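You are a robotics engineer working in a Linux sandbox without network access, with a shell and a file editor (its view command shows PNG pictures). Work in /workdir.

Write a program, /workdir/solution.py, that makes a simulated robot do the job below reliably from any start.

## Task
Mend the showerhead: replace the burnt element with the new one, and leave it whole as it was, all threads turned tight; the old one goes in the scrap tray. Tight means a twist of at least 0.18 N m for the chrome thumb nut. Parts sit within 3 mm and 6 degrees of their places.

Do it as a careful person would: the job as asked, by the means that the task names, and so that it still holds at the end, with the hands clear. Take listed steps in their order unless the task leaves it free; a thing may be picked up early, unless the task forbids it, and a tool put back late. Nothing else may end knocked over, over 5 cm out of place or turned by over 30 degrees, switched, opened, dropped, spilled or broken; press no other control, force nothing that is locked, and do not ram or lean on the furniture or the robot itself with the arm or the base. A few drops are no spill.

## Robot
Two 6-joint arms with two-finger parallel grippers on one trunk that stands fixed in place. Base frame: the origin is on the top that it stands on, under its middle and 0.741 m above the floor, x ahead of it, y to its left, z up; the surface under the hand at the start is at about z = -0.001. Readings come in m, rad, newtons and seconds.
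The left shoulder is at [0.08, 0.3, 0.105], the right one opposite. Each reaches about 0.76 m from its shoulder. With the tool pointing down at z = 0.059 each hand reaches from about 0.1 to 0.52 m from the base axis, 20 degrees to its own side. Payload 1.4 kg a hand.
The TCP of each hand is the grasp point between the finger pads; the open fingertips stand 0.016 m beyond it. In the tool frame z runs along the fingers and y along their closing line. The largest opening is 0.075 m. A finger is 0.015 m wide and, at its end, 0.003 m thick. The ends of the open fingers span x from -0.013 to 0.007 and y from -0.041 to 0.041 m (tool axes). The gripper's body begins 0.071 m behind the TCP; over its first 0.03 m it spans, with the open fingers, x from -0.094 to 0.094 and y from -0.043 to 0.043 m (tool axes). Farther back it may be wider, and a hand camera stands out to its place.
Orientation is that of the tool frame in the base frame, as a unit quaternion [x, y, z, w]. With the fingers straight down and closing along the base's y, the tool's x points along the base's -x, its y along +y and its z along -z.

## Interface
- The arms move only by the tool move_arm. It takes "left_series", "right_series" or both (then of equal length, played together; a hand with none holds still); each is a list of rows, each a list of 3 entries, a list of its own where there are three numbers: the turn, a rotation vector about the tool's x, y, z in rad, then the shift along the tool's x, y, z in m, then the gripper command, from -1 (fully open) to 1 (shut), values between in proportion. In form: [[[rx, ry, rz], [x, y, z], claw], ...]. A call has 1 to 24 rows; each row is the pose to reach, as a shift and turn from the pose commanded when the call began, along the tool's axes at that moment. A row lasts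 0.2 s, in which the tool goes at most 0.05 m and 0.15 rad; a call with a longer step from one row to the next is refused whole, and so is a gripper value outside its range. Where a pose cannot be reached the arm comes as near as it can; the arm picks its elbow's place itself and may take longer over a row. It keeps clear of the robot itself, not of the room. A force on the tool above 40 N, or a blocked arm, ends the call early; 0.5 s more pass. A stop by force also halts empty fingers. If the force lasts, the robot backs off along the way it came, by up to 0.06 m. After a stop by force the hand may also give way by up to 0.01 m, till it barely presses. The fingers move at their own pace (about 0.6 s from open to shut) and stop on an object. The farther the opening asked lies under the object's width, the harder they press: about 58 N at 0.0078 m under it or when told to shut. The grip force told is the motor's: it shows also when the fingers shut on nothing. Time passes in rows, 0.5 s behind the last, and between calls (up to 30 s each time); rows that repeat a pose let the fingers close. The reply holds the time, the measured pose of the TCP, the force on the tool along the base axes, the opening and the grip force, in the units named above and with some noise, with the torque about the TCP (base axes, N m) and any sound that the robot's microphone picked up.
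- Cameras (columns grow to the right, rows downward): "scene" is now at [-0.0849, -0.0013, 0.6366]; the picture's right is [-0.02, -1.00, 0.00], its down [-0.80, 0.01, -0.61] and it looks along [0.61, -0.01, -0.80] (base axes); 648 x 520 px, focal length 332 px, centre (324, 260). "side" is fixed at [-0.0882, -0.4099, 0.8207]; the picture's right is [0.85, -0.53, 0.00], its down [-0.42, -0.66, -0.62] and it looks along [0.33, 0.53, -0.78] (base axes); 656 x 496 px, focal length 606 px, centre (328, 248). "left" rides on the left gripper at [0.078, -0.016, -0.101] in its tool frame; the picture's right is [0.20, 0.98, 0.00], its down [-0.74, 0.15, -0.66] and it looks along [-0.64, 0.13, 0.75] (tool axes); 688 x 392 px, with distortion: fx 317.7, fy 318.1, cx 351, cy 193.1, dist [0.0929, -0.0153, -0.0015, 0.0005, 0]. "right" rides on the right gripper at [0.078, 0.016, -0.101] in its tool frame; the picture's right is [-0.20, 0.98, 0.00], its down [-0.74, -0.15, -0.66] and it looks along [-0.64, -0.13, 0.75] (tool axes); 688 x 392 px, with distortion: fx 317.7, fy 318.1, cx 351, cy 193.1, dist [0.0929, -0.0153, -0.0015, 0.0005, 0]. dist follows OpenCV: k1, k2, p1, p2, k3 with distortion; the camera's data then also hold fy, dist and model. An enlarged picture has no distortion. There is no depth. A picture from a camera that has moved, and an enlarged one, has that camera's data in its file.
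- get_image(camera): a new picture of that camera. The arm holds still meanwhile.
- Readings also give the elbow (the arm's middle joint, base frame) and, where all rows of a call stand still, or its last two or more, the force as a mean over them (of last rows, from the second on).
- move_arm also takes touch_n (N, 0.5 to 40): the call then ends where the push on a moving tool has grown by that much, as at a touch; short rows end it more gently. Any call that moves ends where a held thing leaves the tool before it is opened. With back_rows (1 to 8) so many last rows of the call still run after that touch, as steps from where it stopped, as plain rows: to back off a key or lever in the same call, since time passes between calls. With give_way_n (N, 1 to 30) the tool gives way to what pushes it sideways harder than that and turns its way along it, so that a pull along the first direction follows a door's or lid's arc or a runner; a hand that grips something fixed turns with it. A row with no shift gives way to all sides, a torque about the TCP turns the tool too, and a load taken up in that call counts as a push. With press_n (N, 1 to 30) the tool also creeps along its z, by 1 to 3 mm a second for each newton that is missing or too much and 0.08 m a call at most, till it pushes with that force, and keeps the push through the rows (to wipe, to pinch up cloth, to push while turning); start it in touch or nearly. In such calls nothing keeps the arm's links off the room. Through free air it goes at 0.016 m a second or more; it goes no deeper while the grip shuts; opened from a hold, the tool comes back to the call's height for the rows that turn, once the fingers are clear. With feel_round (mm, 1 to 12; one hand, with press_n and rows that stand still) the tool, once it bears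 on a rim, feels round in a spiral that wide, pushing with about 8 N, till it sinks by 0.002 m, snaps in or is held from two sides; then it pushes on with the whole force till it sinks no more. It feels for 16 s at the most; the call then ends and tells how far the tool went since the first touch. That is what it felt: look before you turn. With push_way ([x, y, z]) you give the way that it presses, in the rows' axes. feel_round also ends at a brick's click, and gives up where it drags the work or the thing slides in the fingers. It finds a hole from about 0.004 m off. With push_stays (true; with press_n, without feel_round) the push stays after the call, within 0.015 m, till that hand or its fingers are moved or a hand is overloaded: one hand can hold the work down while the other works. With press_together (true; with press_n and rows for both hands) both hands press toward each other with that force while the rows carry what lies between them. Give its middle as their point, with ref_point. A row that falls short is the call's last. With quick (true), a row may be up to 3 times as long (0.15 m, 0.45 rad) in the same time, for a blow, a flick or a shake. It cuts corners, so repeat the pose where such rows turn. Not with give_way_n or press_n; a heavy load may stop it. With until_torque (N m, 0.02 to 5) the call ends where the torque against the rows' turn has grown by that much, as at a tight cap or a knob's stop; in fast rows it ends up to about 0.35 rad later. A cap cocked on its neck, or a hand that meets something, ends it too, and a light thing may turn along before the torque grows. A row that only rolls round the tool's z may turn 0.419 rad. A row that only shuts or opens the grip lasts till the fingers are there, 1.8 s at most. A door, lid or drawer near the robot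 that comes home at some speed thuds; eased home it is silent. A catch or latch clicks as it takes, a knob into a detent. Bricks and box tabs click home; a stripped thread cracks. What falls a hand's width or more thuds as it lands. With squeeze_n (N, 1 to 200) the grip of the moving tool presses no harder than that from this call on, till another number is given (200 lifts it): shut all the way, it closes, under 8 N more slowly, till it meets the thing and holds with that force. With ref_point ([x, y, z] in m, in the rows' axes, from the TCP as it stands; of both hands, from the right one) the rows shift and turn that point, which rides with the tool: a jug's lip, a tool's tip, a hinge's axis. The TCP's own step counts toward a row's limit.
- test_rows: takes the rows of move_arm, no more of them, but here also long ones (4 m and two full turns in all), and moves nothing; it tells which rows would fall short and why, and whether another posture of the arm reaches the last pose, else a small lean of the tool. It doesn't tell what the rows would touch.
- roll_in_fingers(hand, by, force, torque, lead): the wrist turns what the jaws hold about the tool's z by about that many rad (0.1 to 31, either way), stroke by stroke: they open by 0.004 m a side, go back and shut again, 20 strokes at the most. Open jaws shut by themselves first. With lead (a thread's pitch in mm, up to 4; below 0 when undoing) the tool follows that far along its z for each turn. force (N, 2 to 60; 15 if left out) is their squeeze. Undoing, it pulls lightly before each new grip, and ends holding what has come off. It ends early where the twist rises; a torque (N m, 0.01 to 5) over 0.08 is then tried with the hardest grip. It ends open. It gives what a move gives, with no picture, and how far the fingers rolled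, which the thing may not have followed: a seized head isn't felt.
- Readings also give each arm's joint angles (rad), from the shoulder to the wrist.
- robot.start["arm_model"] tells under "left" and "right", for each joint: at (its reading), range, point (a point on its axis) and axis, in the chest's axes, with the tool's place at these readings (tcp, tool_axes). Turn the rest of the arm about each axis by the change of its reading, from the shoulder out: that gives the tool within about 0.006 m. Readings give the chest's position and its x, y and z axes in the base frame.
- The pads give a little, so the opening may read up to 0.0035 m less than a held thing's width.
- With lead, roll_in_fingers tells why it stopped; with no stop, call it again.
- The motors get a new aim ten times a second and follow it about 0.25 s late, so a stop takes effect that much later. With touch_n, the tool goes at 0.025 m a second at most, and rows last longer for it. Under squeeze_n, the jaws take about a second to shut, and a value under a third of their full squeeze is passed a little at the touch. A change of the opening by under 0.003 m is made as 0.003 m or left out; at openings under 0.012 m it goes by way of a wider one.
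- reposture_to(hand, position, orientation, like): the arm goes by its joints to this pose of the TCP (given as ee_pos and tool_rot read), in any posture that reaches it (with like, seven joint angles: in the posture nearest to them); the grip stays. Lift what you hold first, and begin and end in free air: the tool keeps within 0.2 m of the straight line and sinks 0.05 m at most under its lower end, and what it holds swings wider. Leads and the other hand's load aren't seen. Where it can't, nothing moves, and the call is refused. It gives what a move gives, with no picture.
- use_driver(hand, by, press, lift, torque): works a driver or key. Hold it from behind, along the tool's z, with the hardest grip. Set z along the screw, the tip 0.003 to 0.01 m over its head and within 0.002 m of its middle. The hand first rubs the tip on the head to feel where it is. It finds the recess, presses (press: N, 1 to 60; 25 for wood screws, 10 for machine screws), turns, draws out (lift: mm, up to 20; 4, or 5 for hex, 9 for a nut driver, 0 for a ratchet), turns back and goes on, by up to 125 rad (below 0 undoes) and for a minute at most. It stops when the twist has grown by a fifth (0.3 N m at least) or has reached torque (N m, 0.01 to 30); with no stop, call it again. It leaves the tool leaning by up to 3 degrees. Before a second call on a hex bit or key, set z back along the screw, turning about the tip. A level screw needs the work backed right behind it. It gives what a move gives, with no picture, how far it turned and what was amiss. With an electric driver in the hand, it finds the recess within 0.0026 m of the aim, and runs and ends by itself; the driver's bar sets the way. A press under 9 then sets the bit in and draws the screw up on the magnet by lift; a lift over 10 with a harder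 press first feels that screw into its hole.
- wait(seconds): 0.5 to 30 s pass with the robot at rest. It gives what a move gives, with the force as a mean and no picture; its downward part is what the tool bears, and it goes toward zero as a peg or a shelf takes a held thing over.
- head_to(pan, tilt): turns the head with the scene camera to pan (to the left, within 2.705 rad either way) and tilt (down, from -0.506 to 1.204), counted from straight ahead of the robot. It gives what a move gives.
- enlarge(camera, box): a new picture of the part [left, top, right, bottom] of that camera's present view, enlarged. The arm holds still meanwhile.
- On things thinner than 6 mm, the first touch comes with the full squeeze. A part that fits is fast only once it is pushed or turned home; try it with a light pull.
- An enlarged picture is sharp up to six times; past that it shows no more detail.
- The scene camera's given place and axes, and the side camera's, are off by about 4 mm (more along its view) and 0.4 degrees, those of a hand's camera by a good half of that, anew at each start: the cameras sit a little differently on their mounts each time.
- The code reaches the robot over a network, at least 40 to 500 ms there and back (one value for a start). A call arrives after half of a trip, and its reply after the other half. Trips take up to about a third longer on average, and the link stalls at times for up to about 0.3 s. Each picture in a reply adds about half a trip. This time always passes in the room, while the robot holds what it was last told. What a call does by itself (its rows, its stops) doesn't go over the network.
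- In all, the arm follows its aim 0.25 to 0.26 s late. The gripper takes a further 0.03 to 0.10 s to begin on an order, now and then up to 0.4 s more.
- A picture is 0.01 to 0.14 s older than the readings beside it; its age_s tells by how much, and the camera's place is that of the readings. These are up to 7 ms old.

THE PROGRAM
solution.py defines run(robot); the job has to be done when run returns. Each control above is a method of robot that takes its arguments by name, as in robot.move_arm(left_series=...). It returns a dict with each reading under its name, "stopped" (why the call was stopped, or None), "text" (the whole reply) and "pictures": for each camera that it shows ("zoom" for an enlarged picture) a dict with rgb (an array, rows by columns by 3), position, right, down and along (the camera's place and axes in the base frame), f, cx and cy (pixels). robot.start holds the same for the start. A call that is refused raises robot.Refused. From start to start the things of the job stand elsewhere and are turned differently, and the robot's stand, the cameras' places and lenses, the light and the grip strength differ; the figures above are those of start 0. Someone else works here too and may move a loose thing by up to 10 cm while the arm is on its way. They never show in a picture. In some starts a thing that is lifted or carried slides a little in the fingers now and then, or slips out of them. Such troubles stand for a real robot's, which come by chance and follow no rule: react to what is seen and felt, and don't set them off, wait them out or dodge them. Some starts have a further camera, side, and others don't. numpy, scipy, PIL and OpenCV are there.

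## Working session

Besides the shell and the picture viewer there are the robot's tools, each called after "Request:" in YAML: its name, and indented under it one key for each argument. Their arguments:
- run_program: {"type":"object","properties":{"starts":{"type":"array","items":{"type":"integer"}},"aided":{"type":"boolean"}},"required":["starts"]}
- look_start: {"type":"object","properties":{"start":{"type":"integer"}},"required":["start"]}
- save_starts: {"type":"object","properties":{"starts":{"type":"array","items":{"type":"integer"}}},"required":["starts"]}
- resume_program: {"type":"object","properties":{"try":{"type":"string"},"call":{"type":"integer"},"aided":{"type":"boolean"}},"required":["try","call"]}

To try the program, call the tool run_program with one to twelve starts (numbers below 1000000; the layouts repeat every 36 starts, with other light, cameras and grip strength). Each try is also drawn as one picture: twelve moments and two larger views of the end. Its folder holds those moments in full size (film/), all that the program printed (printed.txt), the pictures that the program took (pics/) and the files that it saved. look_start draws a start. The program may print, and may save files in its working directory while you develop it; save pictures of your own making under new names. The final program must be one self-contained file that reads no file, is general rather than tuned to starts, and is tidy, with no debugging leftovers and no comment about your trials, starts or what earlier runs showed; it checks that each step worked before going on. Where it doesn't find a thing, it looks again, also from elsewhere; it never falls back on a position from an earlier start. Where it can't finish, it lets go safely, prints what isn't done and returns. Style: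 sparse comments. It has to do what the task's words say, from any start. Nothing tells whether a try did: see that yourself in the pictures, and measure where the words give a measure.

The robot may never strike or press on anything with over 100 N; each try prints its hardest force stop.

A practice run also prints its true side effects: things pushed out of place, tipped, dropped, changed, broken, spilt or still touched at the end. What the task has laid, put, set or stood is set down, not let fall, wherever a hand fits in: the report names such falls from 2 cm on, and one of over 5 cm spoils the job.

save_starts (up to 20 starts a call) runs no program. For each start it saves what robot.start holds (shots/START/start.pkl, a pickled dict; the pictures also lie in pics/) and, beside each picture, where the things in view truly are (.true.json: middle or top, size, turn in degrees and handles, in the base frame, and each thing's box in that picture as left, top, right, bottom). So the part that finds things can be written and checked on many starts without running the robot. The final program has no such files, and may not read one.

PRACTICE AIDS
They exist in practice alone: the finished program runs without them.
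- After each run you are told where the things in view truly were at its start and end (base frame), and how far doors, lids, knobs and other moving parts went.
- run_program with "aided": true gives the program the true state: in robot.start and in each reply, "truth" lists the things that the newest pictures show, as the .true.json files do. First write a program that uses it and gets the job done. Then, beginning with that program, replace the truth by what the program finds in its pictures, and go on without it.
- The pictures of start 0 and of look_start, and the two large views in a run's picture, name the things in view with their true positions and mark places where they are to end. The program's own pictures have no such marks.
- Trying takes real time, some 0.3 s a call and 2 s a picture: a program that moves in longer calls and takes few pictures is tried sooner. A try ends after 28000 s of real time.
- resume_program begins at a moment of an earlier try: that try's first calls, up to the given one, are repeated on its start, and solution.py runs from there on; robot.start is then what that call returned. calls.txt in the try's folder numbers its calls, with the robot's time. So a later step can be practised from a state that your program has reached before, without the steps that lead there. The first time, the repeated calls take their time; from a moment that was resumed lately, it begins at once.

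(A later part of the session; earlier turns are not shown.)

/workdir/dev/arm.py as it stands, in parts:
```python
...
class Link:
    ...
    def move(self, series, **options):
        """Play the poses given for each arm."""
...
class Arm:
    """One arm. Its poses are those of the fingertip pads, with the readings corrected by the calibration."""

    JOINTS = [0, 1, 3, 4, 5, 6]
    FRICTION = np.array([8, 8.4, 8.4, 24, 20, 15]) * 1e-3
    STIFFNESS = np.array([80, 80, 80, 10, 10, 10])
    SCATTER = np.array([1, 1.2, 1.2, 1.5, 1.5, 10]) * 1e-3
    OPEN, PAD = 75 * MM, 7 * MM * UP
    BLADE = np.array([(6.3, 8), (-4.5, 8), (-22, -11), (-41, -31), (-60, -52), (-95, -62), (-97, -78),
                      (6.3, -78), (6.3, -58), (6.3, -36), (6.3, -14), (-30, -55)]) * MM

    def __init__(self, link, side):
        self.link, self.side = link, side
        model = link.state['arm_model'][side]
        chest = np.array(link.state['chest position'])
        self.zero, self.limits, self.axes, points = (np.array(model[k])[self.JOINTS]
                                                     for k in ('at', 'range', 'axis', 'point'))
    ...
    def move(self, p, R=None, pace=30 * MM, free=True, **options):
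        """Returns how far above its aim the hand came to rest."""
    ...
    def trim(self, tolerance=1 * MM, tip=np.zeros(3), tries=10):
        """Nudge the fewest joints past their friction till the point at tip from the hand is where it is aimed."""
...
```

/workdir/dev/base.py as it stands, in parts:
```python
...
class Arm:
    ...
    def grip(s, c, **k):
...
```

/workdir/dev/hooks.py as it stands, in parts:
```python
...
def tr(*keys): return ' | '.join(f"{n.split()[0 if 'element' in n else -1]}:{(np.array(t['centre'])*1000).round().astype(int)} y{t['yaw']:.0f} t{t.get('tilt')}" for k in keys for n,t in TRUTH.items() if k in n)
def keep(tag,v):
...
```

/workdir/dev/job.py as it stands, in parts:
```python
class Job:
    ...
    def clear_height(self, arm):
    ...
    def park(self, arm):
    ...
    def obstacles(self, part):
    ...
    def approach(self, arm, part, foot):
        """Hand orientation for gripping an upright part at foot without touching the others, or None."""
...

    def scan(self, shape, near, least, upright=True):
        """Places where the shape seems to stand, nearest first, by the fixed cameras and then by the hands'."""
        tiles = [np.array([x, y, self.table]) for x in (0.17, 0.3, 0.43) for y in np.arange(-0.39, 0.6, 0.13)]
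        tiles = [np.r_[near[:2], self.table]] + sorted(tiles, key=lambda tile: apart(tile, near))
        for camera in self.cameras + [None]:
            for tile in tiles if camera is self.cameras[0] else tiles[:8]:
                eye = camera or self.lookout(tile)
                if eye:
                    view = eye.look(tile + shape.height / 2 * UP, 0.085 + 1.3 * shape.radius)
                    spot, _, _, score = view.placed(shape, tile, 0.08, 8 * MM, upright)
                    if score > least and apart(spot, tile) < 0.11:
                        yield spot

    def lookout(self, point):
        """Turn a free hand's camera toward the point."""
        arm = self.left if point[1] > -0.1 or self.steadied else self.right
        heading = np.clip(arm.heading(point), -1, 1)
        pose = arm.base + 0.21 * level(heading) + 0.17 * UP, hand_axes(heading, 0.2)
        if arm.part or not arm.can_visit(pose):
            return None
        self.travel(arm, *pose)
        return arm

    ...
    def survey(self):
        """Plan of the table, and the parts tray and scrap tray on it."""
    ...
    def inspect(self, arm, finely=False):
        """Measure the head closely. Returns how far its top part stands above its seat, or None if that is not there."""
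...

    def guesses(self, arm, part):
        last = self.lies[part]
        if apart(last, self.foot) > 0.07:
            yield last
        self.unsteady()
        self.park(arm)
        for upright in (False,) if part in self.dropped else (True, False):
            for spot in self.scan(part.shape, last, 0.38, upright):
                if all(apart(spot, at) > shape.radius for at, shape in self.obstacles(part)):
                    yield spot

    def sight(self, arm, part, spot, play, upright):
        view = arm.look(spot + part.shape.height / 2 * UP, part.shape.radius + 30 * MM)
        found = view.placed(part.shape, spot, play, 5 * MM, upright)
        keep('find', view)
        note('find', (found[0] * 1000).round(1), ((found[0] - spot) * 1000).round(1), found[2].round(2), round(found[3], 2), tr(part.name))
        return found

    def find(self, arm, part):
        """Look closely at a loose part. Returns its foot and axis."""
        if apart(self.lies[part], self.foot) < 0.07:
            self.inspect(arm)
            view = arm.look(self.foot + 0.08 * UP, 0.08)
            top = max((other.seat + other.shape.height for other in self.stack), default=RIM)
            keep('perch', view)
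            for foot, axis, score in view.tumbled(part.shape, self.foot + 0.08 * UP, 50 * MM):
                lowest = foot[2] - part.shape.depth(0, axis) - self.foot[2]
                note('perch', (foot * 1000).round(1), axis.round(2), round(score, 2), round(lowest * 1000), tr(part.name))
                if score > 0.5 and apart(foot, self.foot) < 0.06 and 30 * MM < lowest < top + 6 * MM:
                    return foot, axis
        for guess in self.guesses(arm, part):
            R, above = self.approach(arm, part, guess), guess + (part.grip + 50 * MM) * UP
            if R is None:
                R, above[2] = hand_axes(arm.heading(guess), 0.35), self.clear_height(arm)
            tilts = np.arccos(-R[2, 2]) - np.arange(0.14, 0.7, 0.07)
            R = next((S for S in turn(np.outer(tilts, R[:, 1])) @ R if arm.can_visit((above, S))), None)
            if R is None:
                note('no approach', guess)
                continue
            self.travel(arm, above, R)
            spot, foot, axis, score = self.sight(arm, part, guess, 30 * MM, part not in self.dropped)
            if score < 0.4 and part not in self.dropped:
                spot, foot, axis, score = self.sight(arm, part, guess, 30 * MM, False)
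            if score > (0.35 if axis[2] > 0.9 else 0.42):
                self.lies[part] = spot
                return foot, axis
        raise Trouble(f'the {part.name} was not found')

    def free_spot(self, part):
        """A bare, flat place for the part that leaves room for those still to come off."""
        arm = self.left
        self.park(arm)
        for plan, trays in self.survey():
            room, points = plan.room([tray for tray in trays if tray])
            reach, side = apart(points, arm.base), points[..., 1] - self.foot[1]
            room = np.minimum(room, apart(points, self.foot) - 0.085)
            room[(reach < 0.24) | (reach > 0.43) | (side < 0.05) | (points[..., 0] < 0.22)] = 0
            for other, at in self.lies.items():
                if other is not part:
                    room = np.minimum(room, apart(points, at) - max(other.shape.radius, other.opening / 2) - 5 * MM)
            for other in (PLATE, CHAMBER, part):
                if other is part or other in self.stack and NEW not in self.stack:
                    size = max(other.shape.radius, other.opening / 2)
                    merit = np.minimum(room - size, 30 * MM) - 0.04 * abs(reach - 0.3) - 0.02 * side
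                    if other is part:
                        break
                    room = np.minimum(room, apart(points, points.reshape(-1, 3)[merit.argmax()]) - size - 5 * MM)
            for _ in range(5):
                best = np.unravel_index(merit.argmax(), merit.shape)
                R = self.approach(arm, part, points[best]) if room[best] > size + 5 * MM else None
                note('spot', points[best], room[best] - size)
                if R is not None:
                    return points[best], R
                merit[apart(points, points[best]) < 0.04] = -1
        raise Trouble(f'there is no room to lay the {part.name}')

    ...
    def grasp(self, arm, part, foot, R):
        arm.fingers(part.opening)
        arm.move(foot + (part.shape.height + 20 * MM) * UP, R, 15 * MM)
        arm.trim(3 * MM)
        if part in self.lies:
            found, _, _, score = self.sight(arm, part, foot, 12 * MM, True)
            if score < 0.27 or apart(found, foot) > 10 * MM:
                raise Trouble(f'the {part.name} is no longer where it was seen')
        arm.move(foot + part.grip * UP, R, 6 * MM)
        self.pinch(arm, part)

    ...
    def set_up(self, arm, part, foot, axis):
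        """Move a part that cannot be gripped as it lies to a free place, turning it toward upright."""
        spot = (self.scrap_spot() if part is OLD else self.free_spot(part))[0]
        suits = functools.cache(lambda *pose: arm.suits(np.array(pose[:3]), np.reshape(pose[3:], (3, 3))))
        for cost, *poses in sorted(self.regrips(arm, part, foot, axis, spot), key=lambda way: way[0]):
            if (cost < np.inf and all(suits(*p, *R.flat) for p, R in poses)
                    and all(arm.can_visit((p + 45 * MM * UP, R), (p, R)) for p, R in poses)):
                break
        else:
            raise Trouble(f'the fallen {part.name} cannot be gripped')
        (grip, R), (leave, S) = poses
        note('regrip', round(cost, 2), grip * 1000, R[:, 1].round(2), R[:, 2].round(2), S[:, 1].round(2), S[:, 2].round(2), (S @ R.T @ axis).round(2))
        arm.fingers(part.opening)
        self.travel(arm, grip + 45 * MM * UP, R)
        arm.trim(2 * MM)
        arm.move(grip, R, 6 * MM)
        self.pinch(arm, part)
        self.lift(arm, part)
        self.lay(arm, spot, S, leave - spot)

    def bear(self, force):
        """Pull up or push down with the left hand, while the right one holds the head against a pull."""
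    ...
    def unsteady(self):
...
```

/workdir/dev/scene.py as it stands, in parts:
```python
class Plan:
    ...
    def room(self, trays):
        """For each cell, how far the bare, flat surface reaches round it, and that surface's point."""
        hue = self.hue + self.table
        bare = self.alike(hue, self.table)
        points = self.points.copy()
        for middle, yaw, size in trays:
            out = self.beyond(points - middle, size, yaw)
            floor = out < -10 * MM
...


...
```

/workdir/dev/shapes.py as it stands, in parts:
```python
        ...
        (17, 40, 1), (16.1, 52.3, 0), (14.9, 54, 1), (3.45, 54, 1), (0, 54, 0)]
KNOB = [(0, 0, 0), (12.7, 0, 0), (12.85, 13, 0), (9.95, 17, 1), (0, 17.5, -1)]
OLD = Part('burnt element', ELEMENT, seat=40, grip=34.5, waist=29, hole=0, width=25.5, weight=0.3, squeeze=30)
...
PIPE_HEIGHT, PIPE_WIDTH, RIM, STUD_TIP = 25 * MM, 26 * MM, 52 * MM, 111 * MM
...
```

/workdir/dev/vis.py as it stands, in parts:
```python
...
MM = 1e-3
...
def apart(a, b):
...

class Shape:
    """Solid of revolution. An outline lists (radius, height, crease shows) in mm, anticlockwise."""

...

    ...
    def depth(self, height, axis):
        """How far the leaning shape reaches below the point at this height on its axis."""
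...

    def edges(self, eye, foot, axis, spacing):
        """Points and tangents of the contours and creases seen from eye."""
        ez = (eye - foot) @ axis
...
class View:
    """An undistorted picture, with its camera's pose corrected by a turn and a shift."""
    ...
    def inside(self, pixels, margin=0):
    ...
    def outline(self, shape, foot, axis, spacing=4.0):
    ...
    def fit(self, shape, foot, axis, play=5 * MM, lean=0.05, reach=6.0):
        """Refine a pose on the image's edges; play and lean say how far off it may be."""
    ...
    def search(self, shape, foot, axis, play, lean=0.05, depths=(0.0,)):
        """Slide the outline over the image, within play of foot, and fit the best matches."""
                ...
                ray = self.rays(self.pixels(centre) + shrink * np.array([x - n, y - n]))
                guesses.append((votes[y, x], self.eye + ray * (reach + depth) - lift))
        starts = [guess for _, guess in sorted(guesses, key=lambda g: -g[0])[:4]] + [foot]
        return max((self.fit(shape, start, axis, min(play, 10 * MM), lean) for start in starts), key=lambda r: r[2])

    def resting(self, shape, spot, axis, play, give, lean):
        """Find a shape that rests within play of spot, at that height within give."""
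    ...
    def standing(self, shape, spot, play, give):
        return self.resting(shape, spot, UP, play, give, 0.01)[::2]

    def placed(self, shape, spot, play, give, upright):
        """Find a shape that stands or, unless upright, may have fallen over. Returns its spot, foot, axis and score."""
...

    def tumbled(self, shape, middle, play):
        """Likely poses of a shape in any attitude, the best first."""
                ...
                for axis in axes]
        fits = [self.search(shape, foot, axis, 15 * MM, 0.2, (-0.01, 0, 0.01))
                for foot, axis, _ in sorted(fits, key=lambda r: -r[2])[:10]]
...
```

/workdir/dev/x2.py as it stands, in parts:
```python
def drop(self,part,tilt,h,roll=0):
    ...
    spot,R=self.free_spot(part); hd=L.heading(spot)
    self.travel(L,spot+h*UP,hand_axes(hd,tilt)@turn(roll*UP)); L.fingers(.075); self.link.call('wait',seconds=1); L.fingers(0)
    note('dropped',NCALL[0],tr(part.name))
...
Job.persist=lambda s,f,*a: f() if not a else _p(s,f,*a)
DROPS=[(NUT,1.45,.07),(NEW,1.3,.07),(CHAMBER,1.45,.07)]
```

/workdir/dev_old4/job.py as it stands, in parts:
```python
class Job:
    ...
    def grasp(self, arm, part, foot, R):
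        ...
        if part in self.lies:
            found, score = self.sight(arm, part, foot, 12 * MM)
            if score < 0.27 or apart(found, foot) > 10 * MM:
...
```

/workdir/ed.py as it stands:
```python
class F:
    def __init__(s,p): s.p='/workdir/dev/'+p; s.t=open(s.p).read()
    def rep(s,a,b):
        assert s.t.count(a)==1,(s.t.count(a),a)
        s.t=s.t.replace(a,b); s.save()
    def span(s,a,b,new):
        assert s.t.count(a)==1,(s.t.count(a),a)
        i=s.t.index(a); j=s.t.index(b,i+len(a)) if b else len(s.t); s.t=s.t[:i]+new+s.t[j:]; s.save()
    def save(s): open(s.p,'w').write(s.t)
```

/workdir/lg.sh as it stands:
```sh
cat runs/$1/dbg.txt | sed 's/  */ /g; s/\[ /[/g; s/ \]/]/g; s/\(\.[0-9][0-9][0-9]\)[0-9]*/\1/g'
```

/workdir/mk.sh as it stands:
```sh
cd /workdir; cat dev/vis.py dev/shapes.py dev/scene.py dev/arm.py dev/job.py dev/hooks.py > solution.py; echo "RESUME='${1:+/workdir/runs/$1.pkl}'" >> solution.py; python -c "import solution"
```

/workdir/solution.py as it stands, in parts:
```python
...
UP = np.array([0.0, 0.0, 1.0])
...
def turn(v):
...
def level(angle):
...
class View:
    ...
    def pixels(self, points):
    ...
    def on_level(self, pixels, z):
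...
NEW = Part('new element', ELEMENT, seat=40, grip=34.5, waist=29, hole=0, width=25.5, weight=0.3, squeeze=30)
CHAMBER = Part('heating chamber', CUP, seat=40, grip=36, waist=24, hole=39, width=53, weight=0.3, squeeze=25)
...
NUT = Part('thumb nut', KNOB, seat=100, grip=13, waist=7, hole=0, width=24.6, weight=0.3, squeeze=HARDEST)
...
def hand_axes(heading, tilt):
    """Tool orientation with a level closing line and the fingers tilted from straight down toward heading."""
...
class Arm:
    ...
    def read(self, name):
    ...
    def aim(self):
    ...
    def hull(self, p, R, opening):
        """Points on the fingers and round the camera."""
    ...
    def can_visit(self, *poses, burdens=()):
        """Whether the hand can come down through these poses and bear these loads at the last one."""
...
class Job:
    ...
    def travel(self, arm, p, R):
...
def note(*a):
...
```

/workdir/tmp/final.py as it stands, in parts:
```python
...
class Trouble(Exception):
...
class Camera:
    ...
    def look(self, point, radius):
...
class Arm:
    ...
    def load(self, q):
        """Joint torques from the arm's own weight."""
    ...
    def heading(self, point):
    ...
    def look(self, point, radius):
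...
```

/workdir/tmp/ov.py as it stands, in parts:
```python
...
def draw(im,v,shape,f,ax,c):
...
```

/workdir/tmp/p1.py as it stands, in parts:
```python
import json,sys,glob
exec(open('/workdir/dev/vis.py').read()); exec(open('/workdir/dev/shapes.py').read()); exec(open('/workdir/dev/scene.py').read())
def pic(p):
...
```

```bash
cd /workdir && python - <<'EOF'
t=open('dev/x2.py').read()
t=t.replace("    self.travel(L,spot+h*UP,hand_axes(hd,tilt)@turn(roll*UP));","""    ax=L.aim()[1].T@UP; opts=[turn(r*level(hd))@hand_axes(hd,t) for t in np.arange(0,1.5,.1) for r in np.arange(-2.8,2.9,.2)]
    R=next(R for R in sorted(opts,key=lambda R:abs(np.arccos((R@ax)[2])-tilt)) if (L.hull(spot+h*UP,R,.075)[:,2]>.02).all() and L.can_visit((spot+h*UP,R)))
    note('tilt',np.arccos((R@ax)[2])); self.travel(L,spot+h*UP,R);""")
open('dev/x2.py','w').write(t)
EOF
./mk.sh 034_start13/c5 && cat dev/x2.py >> solution.py && python -c "import solution"
```

```text
(no output)
```

Request:
resume_program:
  try: "034_start13"
  call: 338
  aided: true

```text
start 13: the program ran to its end; ended at 1223 s after 395 calls; force stops 0; side effects: none; picture: runs/040_start13/film.png
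truly, at the start (base frame, m): shower head body middle [0.305, 0.09, 0.047], turned -71.0 degrees; pale blue spray plate middle [0.296, 0.117, 0.064], turned -71.0 degrees; new element middle [0.247, 0.39, 0.013], turned 99.0 degrees; chrome thumb nut middle [0.296, 0.117, 0.1], turned -71.0 degrees; scrap tray inside top [0.288, -0.125, -0.005], turned -100.0 degrees; shower parts tray middle [0.311, 0.375, -0.002], turned -89.0 degrees; scrap tray middle [0.288, -0.125, -0.002], turned -100.0 degrees; shower head leaflet middle [0.542, 0.046, 0.124], turned -87.0 degrees
truly, at the end (base frame, m):
```

```bash
cd /workdir; ./lg.sh 040_start13 | sed -n '/=== DROP/,$p' | grep -v '^ down'| cut -c1-170
```

```text
=== DROP thumb nut 1.45 0.07
find [490.7 328.1 -9.] [0.1 2.7 0.9] [0.01 0. 1.] 0.52 nut:[499 332 0] y-103 t0
find [490.7 327.7 -9.3] [0.1 -0.4 -0.4] [0. -0.01 1.] 0.51 nut:[499 332 0] y-103 t0
pinch #441 miss=[-0. -0.1 -1.1] F=[1.6 0.9 -0.5] Tz=0.01 w=24.5 nut:[499 333 1] y-103 t0
lift #443 miss=[-0.9 0.3 -0.7] F=[0.8 0.9 0.1] Tz=0.04 w=24.5 nut:[497 332 130] y-103 t0
spot [0.375 0.218 -0.008] 0.029
tilt 1.207
dropped 456 nut:[385 221 64] y-136 t70
find [370.1 245.5 -9.2] [-3.1 26.6 -3.] [0. 0. -1.] 0.29 nut:[385 221 64] y-136 t70
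find [368.6 245.7 -8.8] [-5.4 -2.4 5.6] [0.99 0.09 -0.15] 0.25 nut:[385 221 64] y-136 t70
find [553.8 204.8 -12.7] [39.5 -2.2 -7.7] [0.99 -0.1 -0.05] 0.5 nut:[385 221 64] y-136 t70
spot [0.408 0.194 -0.008] 0.031
TROUBLE 498 fetch Trouble('the fallen thumb nut cannot be gripped') body:[300 88 47] y-85 t0 | plate:[355 365 22] y-77 t0 | new:[247 391 13] y99 t0 | nut:[385 221 64] y-1
find [582.8 199. -5.6] [29. -5.8 7.2] [0.99 -0.11 -0.14] 0.43 nut:[385 221 64] y-136 t70
spot [0.408 0.194 -0.008] 0.031
TROUBLE 514 fetch Trouble('the fallen thumb nut cannot be gripped') body:[300 88 47] y-85 t0 | plate:[355 365 22] y-77 t0 | new:[247 391 13] y99 t0 | nut:[385 221 64] y-1
find [580.4 200.2 1.3] [-2.4 1.2 6.9] [0.99 -0.11 0.07] 0.51 nut:[385 221 64] y-136 t70
spot [0.408 0.194 -0.008] 0.031
TROUBLE 530 fetch Trouble('the fallen thumb nut cannot be gripped') body:[300 88 47] y-85 t0 | plate:[355 365 22] y-77 t0 | new:[247 391 13] y99 t0 | nut:[385 221 64] y-1
find [579.6 198.9 5.1] [-0.8 -1.3 3.8] [0.99 -0.12 0.11] 0.51 nut:[385 221 64] y-136 t70
spot [0.408 0.194 -0.008] 0.031
TROUBLE 545 fetch Trouble('the fallen thumb nut cannot be gripped') body:[300 88 47] y-85 t0 | plate:[355 365 22] y-77 t0 | new:[247 391 13] y99 t0 | nut:[385 221 64] y-1
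find [583.7 198.9 7.3] [4.1 -0. 2.3] [0.98 -0.12 0.14] 0.52 nut:[385 221 64] y-136 t70
spot [0.408 0.194 -0.008] 0.031
TROUBLE 562 fetch Trouble('the fallen thumb nut cannot be gripped') body:[300 88 47] y-85 t0 | plate:[355 365 22] y-77 t0 | new:[247 391 13] y99 t0 | nut:[385 221 64] y-1
find [588.1 199.3 9.7] [4.4 0.4 2.4] [0.98 -0.12 0.15] 0.51 nut:[385 221 64] y-136 t70
spot [0.408 0.194 -0.008] 0.031
TROUBLE 578 fetch Trouble('the fallen thumb nut cannot be gripped') body:[300 88 47] y-85 t0 | plate:[355 365 22] y-77 t0 | new:[247 391 13] y99 t0 | nut:[385 221 64] y-1
=== LOST the fallen thumb nut cannot be gripped
=== DROP new element 1.3 0.07
find [238.2 388.5 -5.] [1.4 2.6 -0.9] [0.01 -0.01 1.] 0.66 new:[247 391 13] y99 t0
find [238.1 388.8 -5.2] [0. 0.2 -0.5] [0.01 -0.01 1.] 0.72 new:[247 391 13] y99 t0
pinch #592 miss=[-1.1 -0.3 -1.3] F=[-0.2 -0.1 0.2] Tz=0.01 w=26.0 new:[247 391 13] y99 t0
lift #594 miss=[1.8 0.8 2.9] F=[-0.3 0.1 -0.2] Tz=-0.01 w=26.0 new:[247 391 13] y99 t0
spot [0.408 0.194 -0.008] 0.031
tilt 1.217
dropped 608 new:[247 391 13] y99 t0
find [403.5 172.3 -8.3] [-5. -23. -2.1] [-0. 0. 1.] 0.7 new:[247 391 13] y99 t0
find [403.4 171. -8.3] [-0.1 -1.3 -0.1] [-0. -0. 1.] 0.73 new:[247 391 13] y99 t0
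pinch #626 miss=[-1.1 -0.2 -0.8] F=[-1.2 -1.1 -1.1] Tz=0.05 w=25.5 new:[247 391 13] y99 t0
lift #628 miss=[1.5 0.8 0.7] F=[-1.6 0.4 -1.7] Tz=0.05 w=25.5 new:[247 391 13] y99 t0
spot [0.408 0.194 -0.008] 0.030
laid [407. 192.4 -10.] new:[247 391 13] y99 t0
=== DROP heating chamber 1.45 0.07
find [353.7 541.8 -9.1] [-0. -1. -0.3] [0.01 -0. 1.] 0.75 chamber:[360 546 12] y36 t0
find [352.9 543.5 -9.9] [-0.5 1.6 -1.1] [0.01 -0.01 1.] 0.78 chamber:[360 546 12] y36 t0
pinch #663 miss=[0.8 1. 0.7] F=[-0.7 -1.4 -0.5] Tz=-0.02 w=53.2 chamber:[360 546 12] y36 t0
lift #665 miss=[1.6 0.1 0.7] F=[0.9 1.4 1.2] Tz=-0.01 w=53.2 chamber:[360 546 12] y36 t0
spot [0.354 0.542 -0.008] 0.030
tilt 1.217
dropped 678 chamber:[360 546 12] y36 t0
find [388.9 570.3 -6.8] [35.7 28.2 -0.6] [0.74 -0.66 -0.1] 0.34 chamber:[360 546 12] y36 t0
find [375.5 502.1 -9.6] [2.9 2.1 -1.4] [0.01 -0.01 1.] 0.68 chamber:[360 546 12] y36 t0
find [375. 503. -9.6] [-0.2 0.8 -0.5] [0.01 -0.01 1.] 0.74 chamber:[360 546 12] y36 t0
pinch #712 miss=[-0.1 -0.4 0.3] F=[0. -0.5 0.4] Tz=-0.02 w=52.5 chamber:[360 546 12] y36 t0
lift #714 miss=[2. 0.1 2.1] F=[-0.6 -1.4 -1.7] Tz=-0.03 w=52.5 chamber:[360 546 12] y36 t0
spot [0.357 0.542 -0.008] 0.030
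laid [357.8 542.3 -8.8] chamber:[360 546 12] y36 t0
== 6 end 733 1222.7
== DONE 733 body:[300 88 47] y-85 t0 | plate:[355 365 22] y-77 t0 | new:[247 391 13] y99 t0 | nut:[385 221 64] y-136 t70 | tray:[311 375 -2] y-89 t0 | tray:[288 -125 -2] 
```

```bash
cd /workdir && ls runs/040_start13/film | head -20; ls runs/040_start13/pics | sed -n '1,200p' | tr '\n' ' '
```

```text
00_575s.png
01_607s.png
02_675s.png
03_712s.png
04_751s.png
05_833s.png
06_880s.png
07_981s.png
08_1033s.png
09_1089s.png
10_1208s.png
11_1223s.png
389_zoom.json 389_zoom.png 403_zoom.json 403_zoom.png 405_zoom.json 405_zoom.png 406_zoom.json 406_zoom.png 410_zoom.json 410_zoom.png 450_zoom.json 450_zoom.png 455_zoom.json 455_zoom.png 482_zoom.json 482_zoom.png 488_zoom.json 488_zoom.png 498_zoom.json 498_zoom.png 520_zoom.json 520_zoom.png 526_zoom.json 526_zoom.png 533_zoom.json 533_zoom.png 534_zoom.json 534_zoom.png 544_zoom.json 544_zoom.png 550_zoom.json 550_zoom.png 560_zoom.json 560_zoom.png 566_zoom.json 566_zoom.png 577_zoom.json 577_zoom.png 583_zoom.json 583_zoom.png 592_zoom.json 592_zoom.png 598_zoom.json 598_zoom.png 610_zoom.json 610_zoom.png 616_zoom.json 616_zoom.png 626_zoom.json 626_zoom.png 632_zoom.json 632_zoom.png 640_zoom.json 640_zoom.png 646_zoom.json 646_zoom.png 654_zoom.json 654_zoom.png 675_zoom.json 675_zoom.png 681_zoom.json 681_zoom.png 689_zoom.json 689_zoom.png 712_zoom.json 712_zoom.png 718_zoom.json 718_zoom.png 727_zoom.json 727_zoom.png 748_zoom.json 748_zoom.png 754_zoom.json 754_zoom.png 761_zoom.json 761_zoom.png 766_zoom.json 766_zoom.png 777_zoom.json 777_zoom.png 
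```

View /workdir/runs/040_start13/film.png

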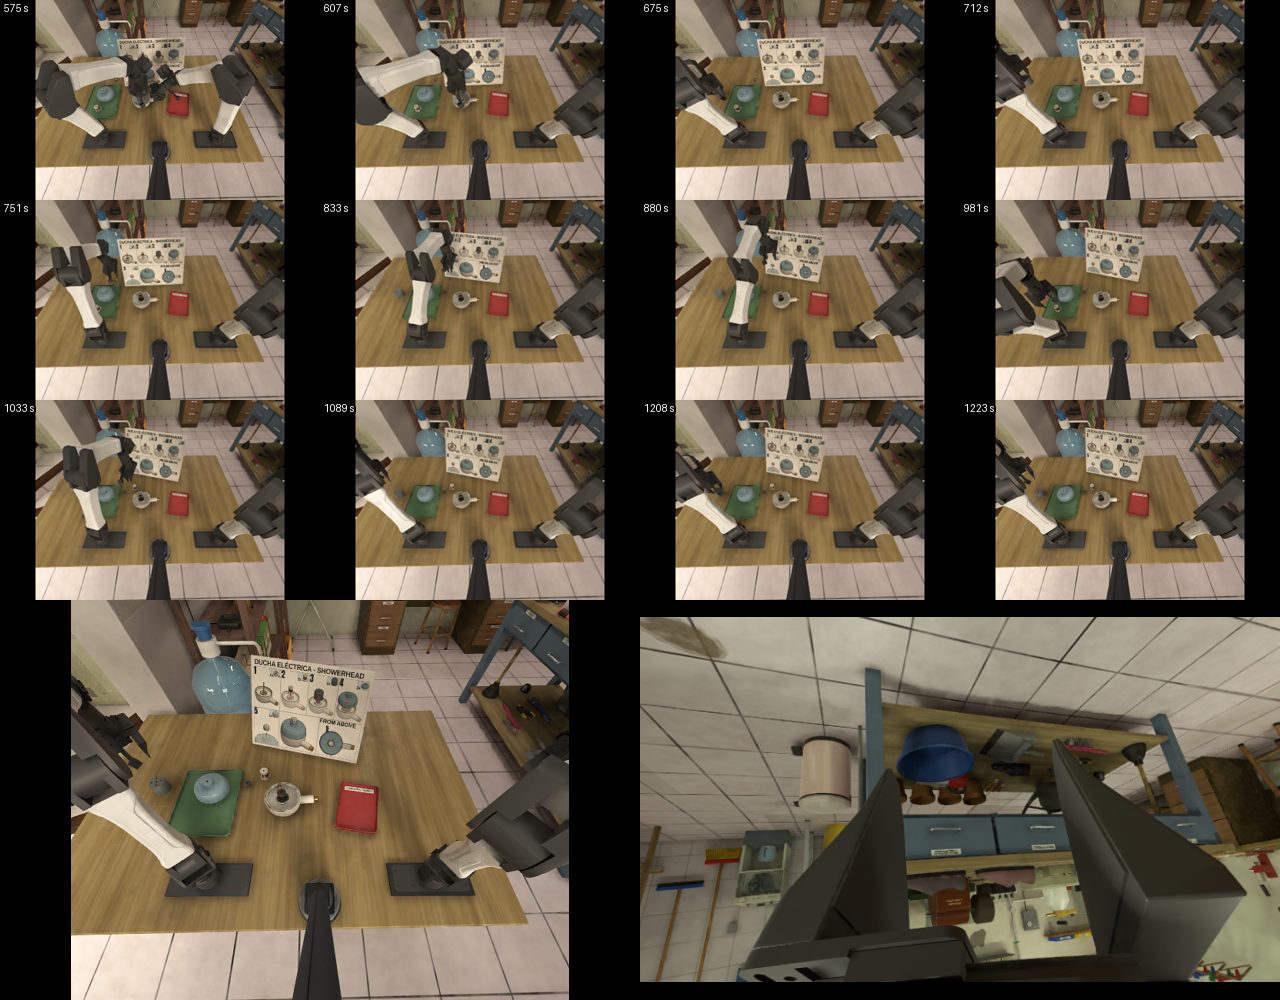

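```bash
cd /workdir && python -c "
import pickle
print([ (i,v[0]) for i,v in enumerate(pickle.load(open('runs/040_start13/views.pkl','rb')))])"; python showviews.py runs/040_start13 2 1 "[7,8,9,21]"
```

```text
[(0, 'inspect 356'), (1, 'inspect 358'), (2, 'perch 359'), (3, 'find 401'), (4, 'find 406'), (5, 'find 432'), (6, 'find 437'), (7, 'find 468'), (8, 'find 481'), (9, 'find 491'), (10, 'find 507'), (11, 'find 523'), (12, 'find 538'), (13, 'find 555'), (14, 'find 571'), (15, 'find 585'), (16, 'find 590'), (17, 'find 619'), (18, 'find 624'), (19, 'find 654'), (20, 'find 660'), (21, 'find 689'), (22, 'find 702'), (23, 'find 707')]
```

View /workdir/tmp/a.png

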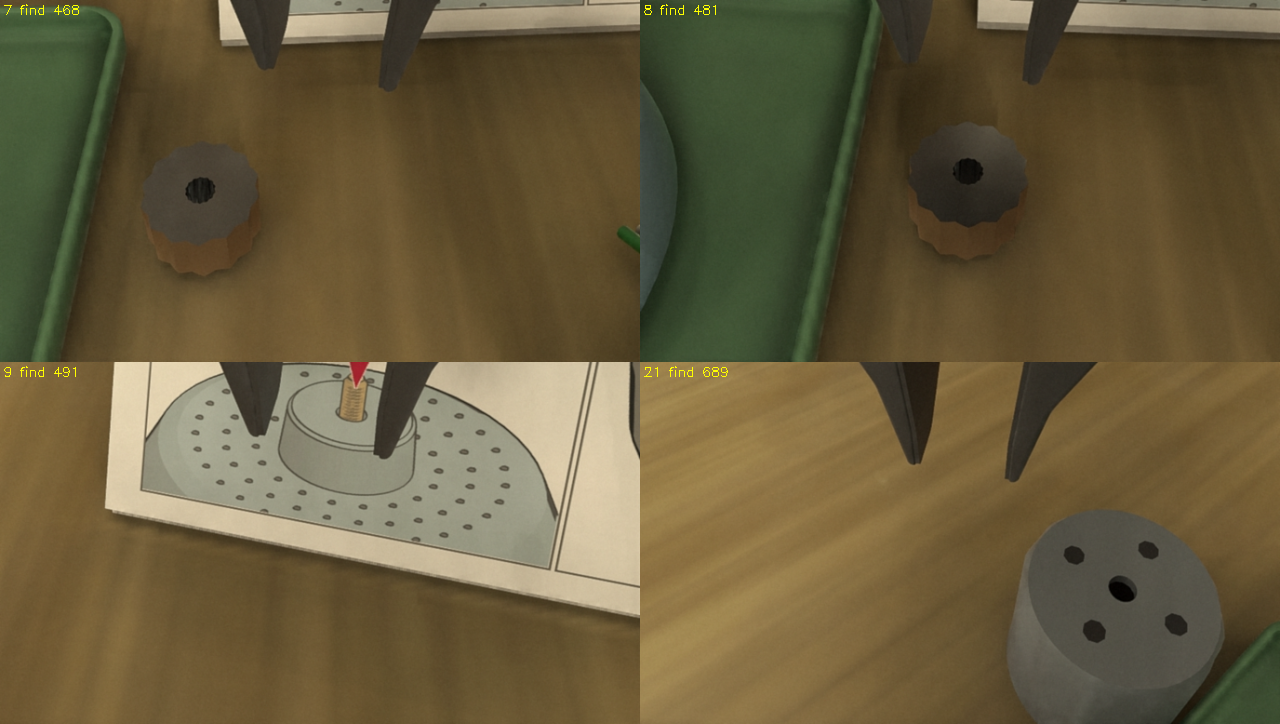

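```bash
cd /workdir && cat > tmp/n8.py <<'EOF'
exec(open('/workdir/tmp/ov.py').read())
V=pickle.load(open('runs/040_start13/views.pkl','rb'))
def small(p,k):
    p=dict(p); p['rgb']=cv2.resize(p['rgb'],None,fx=1/k,fy=1/k,interpolation=cv2.INTER_AREA)
    for a in ('f','cx','cy'): p[a]/=k
    return p
for r0 in (12.7,12.4):
  S=Shape([(3,0,1),(r0,0,1),(12.85,13,0),(9.95,17,1),(0,17.5,-1),(0,12,-1),(3,12,-1)])
  for k in (1,2):
    for i,spot in ((7,[.373,.219,-.007]),(8,[.374,.248,-.008]),(5,[.49,.328,-.009]),(9,[.514,.207,-.008])):
        v=View(small(V[i][1],k)); spot=np.array(spot)
        att=[(UP,.01),(-UP,.01)]+[(level(a),.1) for a in np.radians(np.arange(0,360,30))]
        s=[v.resting(S,spot,a,.04,.005,l)[2] for a,l in att]
        print(r0,k,i,np.round(s[:2],2),round(max(s[2:]),2))
EOF
python tmp/n8.py
```

```text
12.7 1 7 [0.2 0.3] 0.54
12.7 1 8 [0.2  0.31] 0.31
12.7 1 5 [0.51 0.22] 0.22
12.7 1 9 [0.36 0.28] 0.42
12.7 2 7 [0.33 0.55] 0.62
12.7 2 8 [0.32 0.55] 0.61
12.7 2 5 [0.58 0.3 ] 0.29
12.7 2 9 [0.38 0.2 ] 0.71
12.4 1 7 [0.19 0.31] 0.51
12.4 1 8 [0.19 0.33] 0.29
12.4 1 5 [0.5 0.2] 0.22
12.4 1 9 [0.36 0.28] 0.42
12.4 2 7 [0.33 0.53] 0.62
12.4 2 8 [0.33 0.52] 0.59
12.4 2 5 [0.56 0.28] 0.31
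12.4 2 9 [0.37 0.19] 0.68
```

```bash
cd /workdir && cat > tmp/n8.py <<'EOF'
exec(open('/workdir/tmp/ov.py').read())
V=pickle.load(open('runs/040_start13/views.pkl','rb'))
def small(p,k):
    p=dict(p); p['rgb']=cv2.resize(p['rgb'],None,fx=1/k,fy=1/k,interpolation=cv2.INTER_AREA)
    for a in ('f','cx','cy'): p[a]/=k
    return p
S=Shape([(3,0,1),(12.7,0,1),(12.85,13,0),(9.95,17,1),(0,17.5,-1),(0,12,-1),(3,12,-1)]); ims=[]
for i,spot in ((7,[.373,.219,-.007]),(8,[.374,.248,-.008]),(5,[.49,.328,-.009]),(9,[.514,.207,-.008])):
    v=View(small(V[i][1],2)); spot=np.array(spot)
    att=[(UP,.01),(-UP,.01)]+[(level(a),.1) for a in np.radians(np.arange(0,360,30))]
    R=sorted((v.resting(S,spot,a,.04,.005,l) for a,l in att),key=lambda r:-r[2]); im=v.rgb[...,::-1].copy()
    for (f,a,s),c in zip(R,[(0,255,0),(0,0,255),(255,0,255)]): draw(im,v,S,f,a,c); print(i,round(s,2),a,v.inside(v.outline(S,f,a)[1]).mean().round(2))
    ims.append(im[::-1,::-1])
cv2.imwrite('tmp/a.png',np.hstack(ims))
EOF
python tmp/n8.py
```

```text
7 0.62 [0.2  0.96 0.18] 0.63
7 0.58 [0.16 0.98 0.15] 0.63
7 0.55 [ 0. -0. -1.] 1.0
8 0.61 [0.1  0.98 0.19] 0.64
8 0.55 [ 0.  0. -1.] 1.0
8 0.5 [-0.07 -0.98 -0.19] 0.66
5 0.58 [0. 0. 1.] 1.0
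5 0.3 [ 0. -0. -1.] 1.0
5 0.29 [-1.    0.02  0.05] 1.0
9 0.71 [ 0.37 -0.9   0.21] 0.67
9 0.64 [0.39 0.9  0.2 ] 0.9
9 0.51 [-0.39 -0.9  -0.2 ] 0.86
```

View /workdir/tmp/a.png

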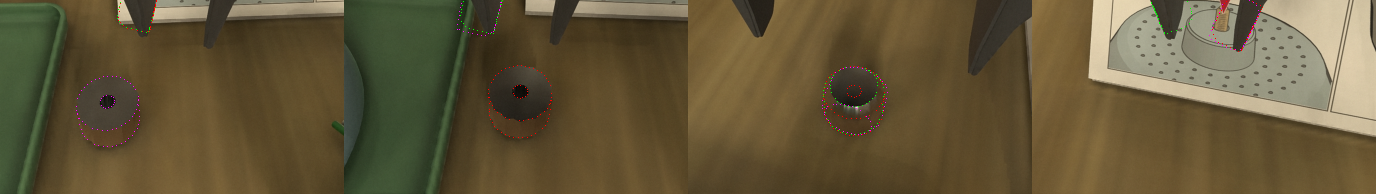

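```bash
cd /workdir && cat > tmp/e.py <<'EOF'
from ed import F
f=F('vis.py')
f.span('    def placed(self','    def tumbled','''    def fallen(self, shape, spot, play):
        """Likely poses of a shape that stands or lies near spot, the best first."""
        fits = [self.resting(shape, spot, axis, play, 6 * MM, 0.1)
                for axis in [UP, -UP] + [level(angle) for angle in np.radians(np.arange(0, 360, 30))]]
        return best_first(fit for fit in fits if self.inside(self.outline(shape, *fit[:2])[1]).mean() > 0.9)

''')
f.span('        fits = [self.search(shape, foot, axis, 15 * MM',None,'''        return best_first(self.search(shape, foot, axis, 15 * MM, 0.2, (-0.01, 0, 0.01))
                          for foot, axis, _ in best_first(fits)[:10])
''')
f.rep('''class Shape:''','''def best_first(fits):
    return sorted(fits, key=lambda fit: -fit[-1])


class Shape:''')
f.rep('''    def edges(self, eye, foot, axis, spacing):
        """Points and''','''    def spot(self, foot, axis):
        """The point under the leaning shape's middle, at the height of its lowest edge."""
        return foot + self.height / 2 * axis - self.depth(self.height / 2, axis) * UP

    def edges(self, eye, foot, axis, spacing):
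        """Points and''')
f.rep('''        starts = [guess for _, guess in sorted(guesses, key=lambda g: -g[0])[:4]] + [foot]
        return max((self.fit(shape, start, axis, min(play, 10 * MM), lean) for start in starts), key=lambda r: r[2])
''','''        starts = [guess for guess, _ in best_first(guesses)[:4]] + [foot]
        return best_first(self.fit(shape, start, axis, min(play, 10 * MM), lean) for start in starts)[0]
''')
f.rep("guesses.append((votes[y, x], self.eye + ray * (reach + depth) - lift))","guesses.append((self.eye + ray * (reach + depth) - lift, votes[y, x]))")
F('shapes.py').rep("KNOB = [(0, 0, 0), (12.7, 0, 0), (12.85, 13, 0), (9.95, 17, 1), (0, 17.5, -1)]","KNOB = [(3, 0, 1), (12.7, 0, 1), (12.85, 13, 0), (9.95, 17, 1), (0, 17.5, -1), (0, 12, -1), (3, 12, -1)]")
f=F('job.py')
f.span('    def scan(self','    def lookout','''    def scan(self, shape, near, least, upright=True):
        """Places where the shape seems to be, nearest first, by the fixed cameras and then by the hands'."""
        tiles = [np.array([x, y, self.table]) for x in (0.17, 0.3, 0.43) for y in np.arange(-0.39, 0.6, 0.13)]
        tiles = [np.r_[near[:2], self.table]] + sorted(tiles, key=lambda tile: apart(tile, near))
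        for camera in self.cameras + [None]:
            told = []
            for tile in tiles if camera is self.cameras[0] else tiles[:8]:
                eye = camera or self.lookout(tile)
                if not eye:
                    continue
                view = eye.look(tile + shape.height / 2 * UP, 0.085 + 1.3 * shape.radius)
                fits = [view.resting(shape, tile, UP, 0.08, 8 * MM)] if upright else view.fallen(shape, tile, 0.08)
                for foot, axis, score in fits:
                    spot = shape.spot(foot, axis)
                    if score > least and apart(spot, tile) < 0.11 and all(apart(spot, old) > 0.025 for old in told):
                        told.append(spot)
                        yield spot

''')
F('vis.py').rep("def resting(self, shape, spot, axis, play, give, lean):","def resting(self, shape, spot, axis, play, give, lean=0.01):")
F('vis.py').rep("self.resting(shape, spot, UP, play, give, 0.01)[::2]","self.resting(shape, spot, UP, play, give)[::2]")
f.span('    def guesses(self','    def free_spot','''    def guesses(self, arm, part):
        """Where the part was last known, then look-alikes that have bare table round them."""
        last = self.lies[part]
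        if apart(last, self.foot) > 0.07:
            yield last
        self.unsteady()
        self.park(arm)
        plan, trays = next(self.survey())
        room, points = plan.room(trays)
        for upright in (False,) if part in self.dropped else (True, False):
            for spot in self.scan(part.shape, last, 0.38, upright):
                ring = abs(apart(points, spot) - part.shape.radius - 0.02) < 0.015
                if (np.sum(room[ring] > 0) > 0.3 * ring.sum()
                        and all(apart(spot, at) > shape.radius for at, shape in self.obstacles(part))):
                    yield spot
                    self.park(arm)

    def sight(self, arm, part, spot, play):
        view = arm.look(spot + part.shape.height / 2 * UP, part.shape.radius + 30 * MM)
        keep('find', view)
        note('find', *((np.round(f * 1000, 1), np.round((f - spot) * 1000, 1), round(s, 2)) for f, s in [view.standing(part.shape, spot, play, 5 * MM)]), tr(part.name))
        return view.standing(part.shape, spot, play, 5 * MM)

    def find_standing(self, arm, part, guess):
        R, above = self.approach(arm, part, guess), guess + (part.grip + 50 * MM) * UP
        if R is None:
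            return None
        tilts = np.arccos(-R[2, 2]) - np.arange(0.14, 0.7, 0.07)
        self.travel(arm, above, next((S for S in turn(np.outer(tilts, R[:, 1])) @ R if arm.can_visit((above, S))), R))
        foot, score = self.sight(arm, part, guess, 30 * MM)
        return (foot, UP) if score > 0.35 else None

    def find_fallen(self, arm, part, guess):
        """Look from two sides for a part in any attitude."""
        views, shape = [], part.shape
        for side in (-1, 1):
            for offset, tilt in itertools.product((0.25, 0.6, 1.0, 1.4), (0.2, 0.35, 0.5)):
                R = hand_axes(arm.heading(guess) + side * offset, tilt)
                stalk, ray = R @ (arm.eye - arm.PAD), R @ arm.CLEAR_SIGHT
                p = guess - stalk + ray * (self.clear_height(arm) + stalk[2] - guess[2]) / ray[2]
                if arm.can_visit((p, R)):
                    self.travel(arm, p, R)
                    views.append(arm.look(guess + shape.height / 2 * UP, shape.radius + 70 * MM))
                    keep('fallen', views[-1])
                    break
        for view, other in itertools.permutations(views):
            fits = best_first((foot, axis, min(score, other.search(shape, foot, axis, 3 * MM, 0.03)[2]))
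                              for foot, axis, score in view.fallen(shape, guess, 50 * MM))
            note('fallen', guess * 1000, [((f * 1000).round(), a.round(2), round(s, 2)) for f, a, s in fits[:3]], tr(part.name))
            if fits and fits[0][2] > 0.4:
                return fits[0][:2]
        return None

    def find_perched(self, arm, part):
        """Look for a part that has come to rest askew on the head."""
        self.inspect(arm)
        view = arm.look(self.foot + 0.08 * UP, 0.08)
        top = max((other.seat + other.shape.height for other in self.stack), default=RIM)
        keep('perch', view)
        for foot, axis, score in view.tumbled(part.shape, self.foot + 0.08 * UP, 50 * MM):
            height = part.shape.spot(foot, axis)[2] - self.foot[2]
            note('perch', (foot * 1000).round(1), axis.round(2), round(score, 2), round(height * 1000), tr(part.name))
            if score > 0.5 and apart(foot, self.foot) < 0.06 and 30 * MM < height < top + 6 * MM:
                return foot, axis
        return None

    def find(self, arm, part):
        """Look closely at a loose part. Returns its foot and axis."""
        found = self.find_perched(arm, part) if apart(self.lies[part], self.foot) < 0.07 else None
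        for guess in () if found else self.guesses(arm, part):
            found = part not in self.dropped and self.find_standing(arm, part, guess) or self.find_fallen(arm, part, guess)
            if found:
                self.lies[part] = part.shape.spot(*found)
                break
        if not found:
            raise Trouble(f'the {part.name} was not found')
        return found

''')
f.rep("plan.room([tray for tray in trays if tray])","plan.room(trays)")
F('scene.py').rep("for middle, yaw, size in trays:","for middle, yaw, size in filter(None, trays):")
f.rep("found, _, _, score = self.sight(arm, part, foot, 12 * MM, True)","found, score = self.sight(arm, part, foot, 12 * MM)")
f.rep('''            if R is None:
                self.dropped.add(part)
                self.set_up(arm, part, foot, axis)
            else:
                self.grasp(arm, part, foot, R)
''','''            if R is None:
                self.dropped.add(part)
                self.set_up(arm, part, foot, axis)
            else:
                self.grasp(arm, part, foot, R)
''')
EOF
PYTHONPATH=. python tmp/e.py; grep -n "def grasp" -A12 dev/job.py | head -16; grep -n "dropped" dev/job.py
```

```text
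339:    def grasp(self, arm, part, foot, R):
340-        arm.fingers(part.opening)
341-        arm.move(foot + (part.shape.height + 20 * MM) * UP, R, 15 * MM)
342-        arm.trim(3 * MM)
343-        if part in self.lies:
344-            found, score = self.sight(arm, part, foot, 12 * MM)
345-            if score < 0.27 or apart(found, foot) > 10 * MM:
346-                raise Trouble(f'the {part.name} is no longer where it was seen')
347-        arm.move(foot + part.grip * UP, R, 6 * MM)
348-        self.pinch(arm, part)
349-
350-    def pinch(self, arm, part, tolerance=1.2 * MM):
351-        if np.linalg.norm(arm.pose()[0] - arm.aim()[0]) > 11 * MM:
--
673:    def grasp_on_stud(self, arm, part):
674-        self.grasp(arm, part, self.foot + (part.seat + part.grip) * self.axis - part.grip * UP, hand_axes(*self.stance[arm]))
15:        self.fast, self.dropped = {NUT, OLD}, set()
240:        for upright in (False,) if part in self.dropped else (True, False):
301:            found = part not in self.dropped and self.find_standing(arm, part, guess) or self.find_fallen(arm, part, guess)
683:                self.dropped.add(part)
870:                self.dropped.add(part)
```

```bash
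cd /workdir && cat > tmp/e.py <<'EOF'
from ed import F
f=F('job.py')
f.span('    def find(self','    def free_spot','''    def find(self, arm, part):
        """Look closely at a loose part. Returns its foot and axis."""
        found = apart(self.lies[part], self.foot) < 0.07 and self.find_perched(arm, part)
        if found:
            return found
        for guess in self.guesses(arm, part):
            found = part not in self.dropped and self.find_standing(arm, part, guess)
            if not found:
                found = self.find_fallen(arm, part, guess)
                if found and found[1][2] > 0.99:
                    found = self.find_standing(arm, part, found[0]) or found
            if found:
                self.lies[part] = part.shape.spot(*found)
                return found
        raise Trouble(f'the {part.name} was not found')

''')
f.rep('''        arm.trim(2 * MM)
        arm.move(grip, R, 6 * MM)
''','''        arm.trim(2 * MM)
        view = arm.look(grip, part.shape.radius + 30 * MM)
        seen, _, score = view.search(part.shape, foot, axis, 8 * MM, 0.02)
        keep('regrip', view)
        note('refined', (seen - foot) * 1000, score)
        arm.move(view.on_level(view.pixels(grip + seen - foot), grip[2]) if score > 0.3 else grip, R, 6 * MM)
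''')
F('arm.py').rep("    OPEN, PAD = 75 * MM, 7 * MM * UP\n","    OPEN, PAD, CLEAR_SIGHT = 75 * MM, 7 * MM * UP, np.array([-0.36, 0, 0.93])\n")
t=open('dev/x2.py').read()
t=t.replace("DROPS=[(NUT,1.45,.07),(NEW,1.3,.07),(CHAMBER,1.45,.07)]","DROPS=[(NUT,1.45,.07),(NUT,1.45,.045),(CHAMBER,1.6,.05)]")
open('dev/x2.py','w').write(t)
EOF
PYTHONPATH=. python tmp/e.py; ./mk.sh 034_start13/c5 && cat dev/x2.py >> solution.py && python -c "import solution"
```

```text
(no output)
```

Request:
resume_program:
  try: "034_start13"
  call: 338
  aided: true

```text
start 13: the program ran to its end; ended at 1106 s after 357 calls; force stops 0; side effects: none; picture: runs/041_start13/film.png
truly, at the start (base frame, m): shower head body middle [0.305, 0.09, 0.047], turned -71.0 degrees; pale blue spray plate middle [0.296, 0.117, 0.064], turned -71.0 degrees; new element middle [0.247, 0.39, 0.013], turned 99.0 degrees; chrome thumb nut middle [0.296, 0.117, 0.1], turned -71.0 degrees; scrap tray inside top [0.288, -0.125, -0.005], turned -100.0 degrees; shower parts tray middle [0.311, 0.375, -0.002], turned -89.0 degrees; scrap tray middle [0.288, -0.125, -0.002], turned -100.0 degrees; shower head leaflet middle [0.542, 0.046, 0.124], turned -87.0 degrees
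truly, at the end (base frame, m): shower head body middle [0.3, 0.088, 0.047], turned -85.0 degrees; grey heating chamber middle [0.36, 0.546, 0.012], turned 35.0 degrees; pale blue spray plate middle [0.355, 0.365, 0.022], turned -77.0 degrees; new element middle [0.247, 0.391, 0.013], turned 99.0 degrees; chrome thumb nut middle [0.378, 0.227, 0.004], turned 144.0 degrees; burnt element middle [0.298, 0.116, 0.05], turned -85.0 degrees; scrap tray inside top [0.288, -0.125, -0.005], turned -100.0 degrees; shower parts tray middle [0.311, 0.375, -0.002], turned -89.0 degrees; scrap tray middle [0.288, -0.125, -0.002], turned -100.0 degrees
```

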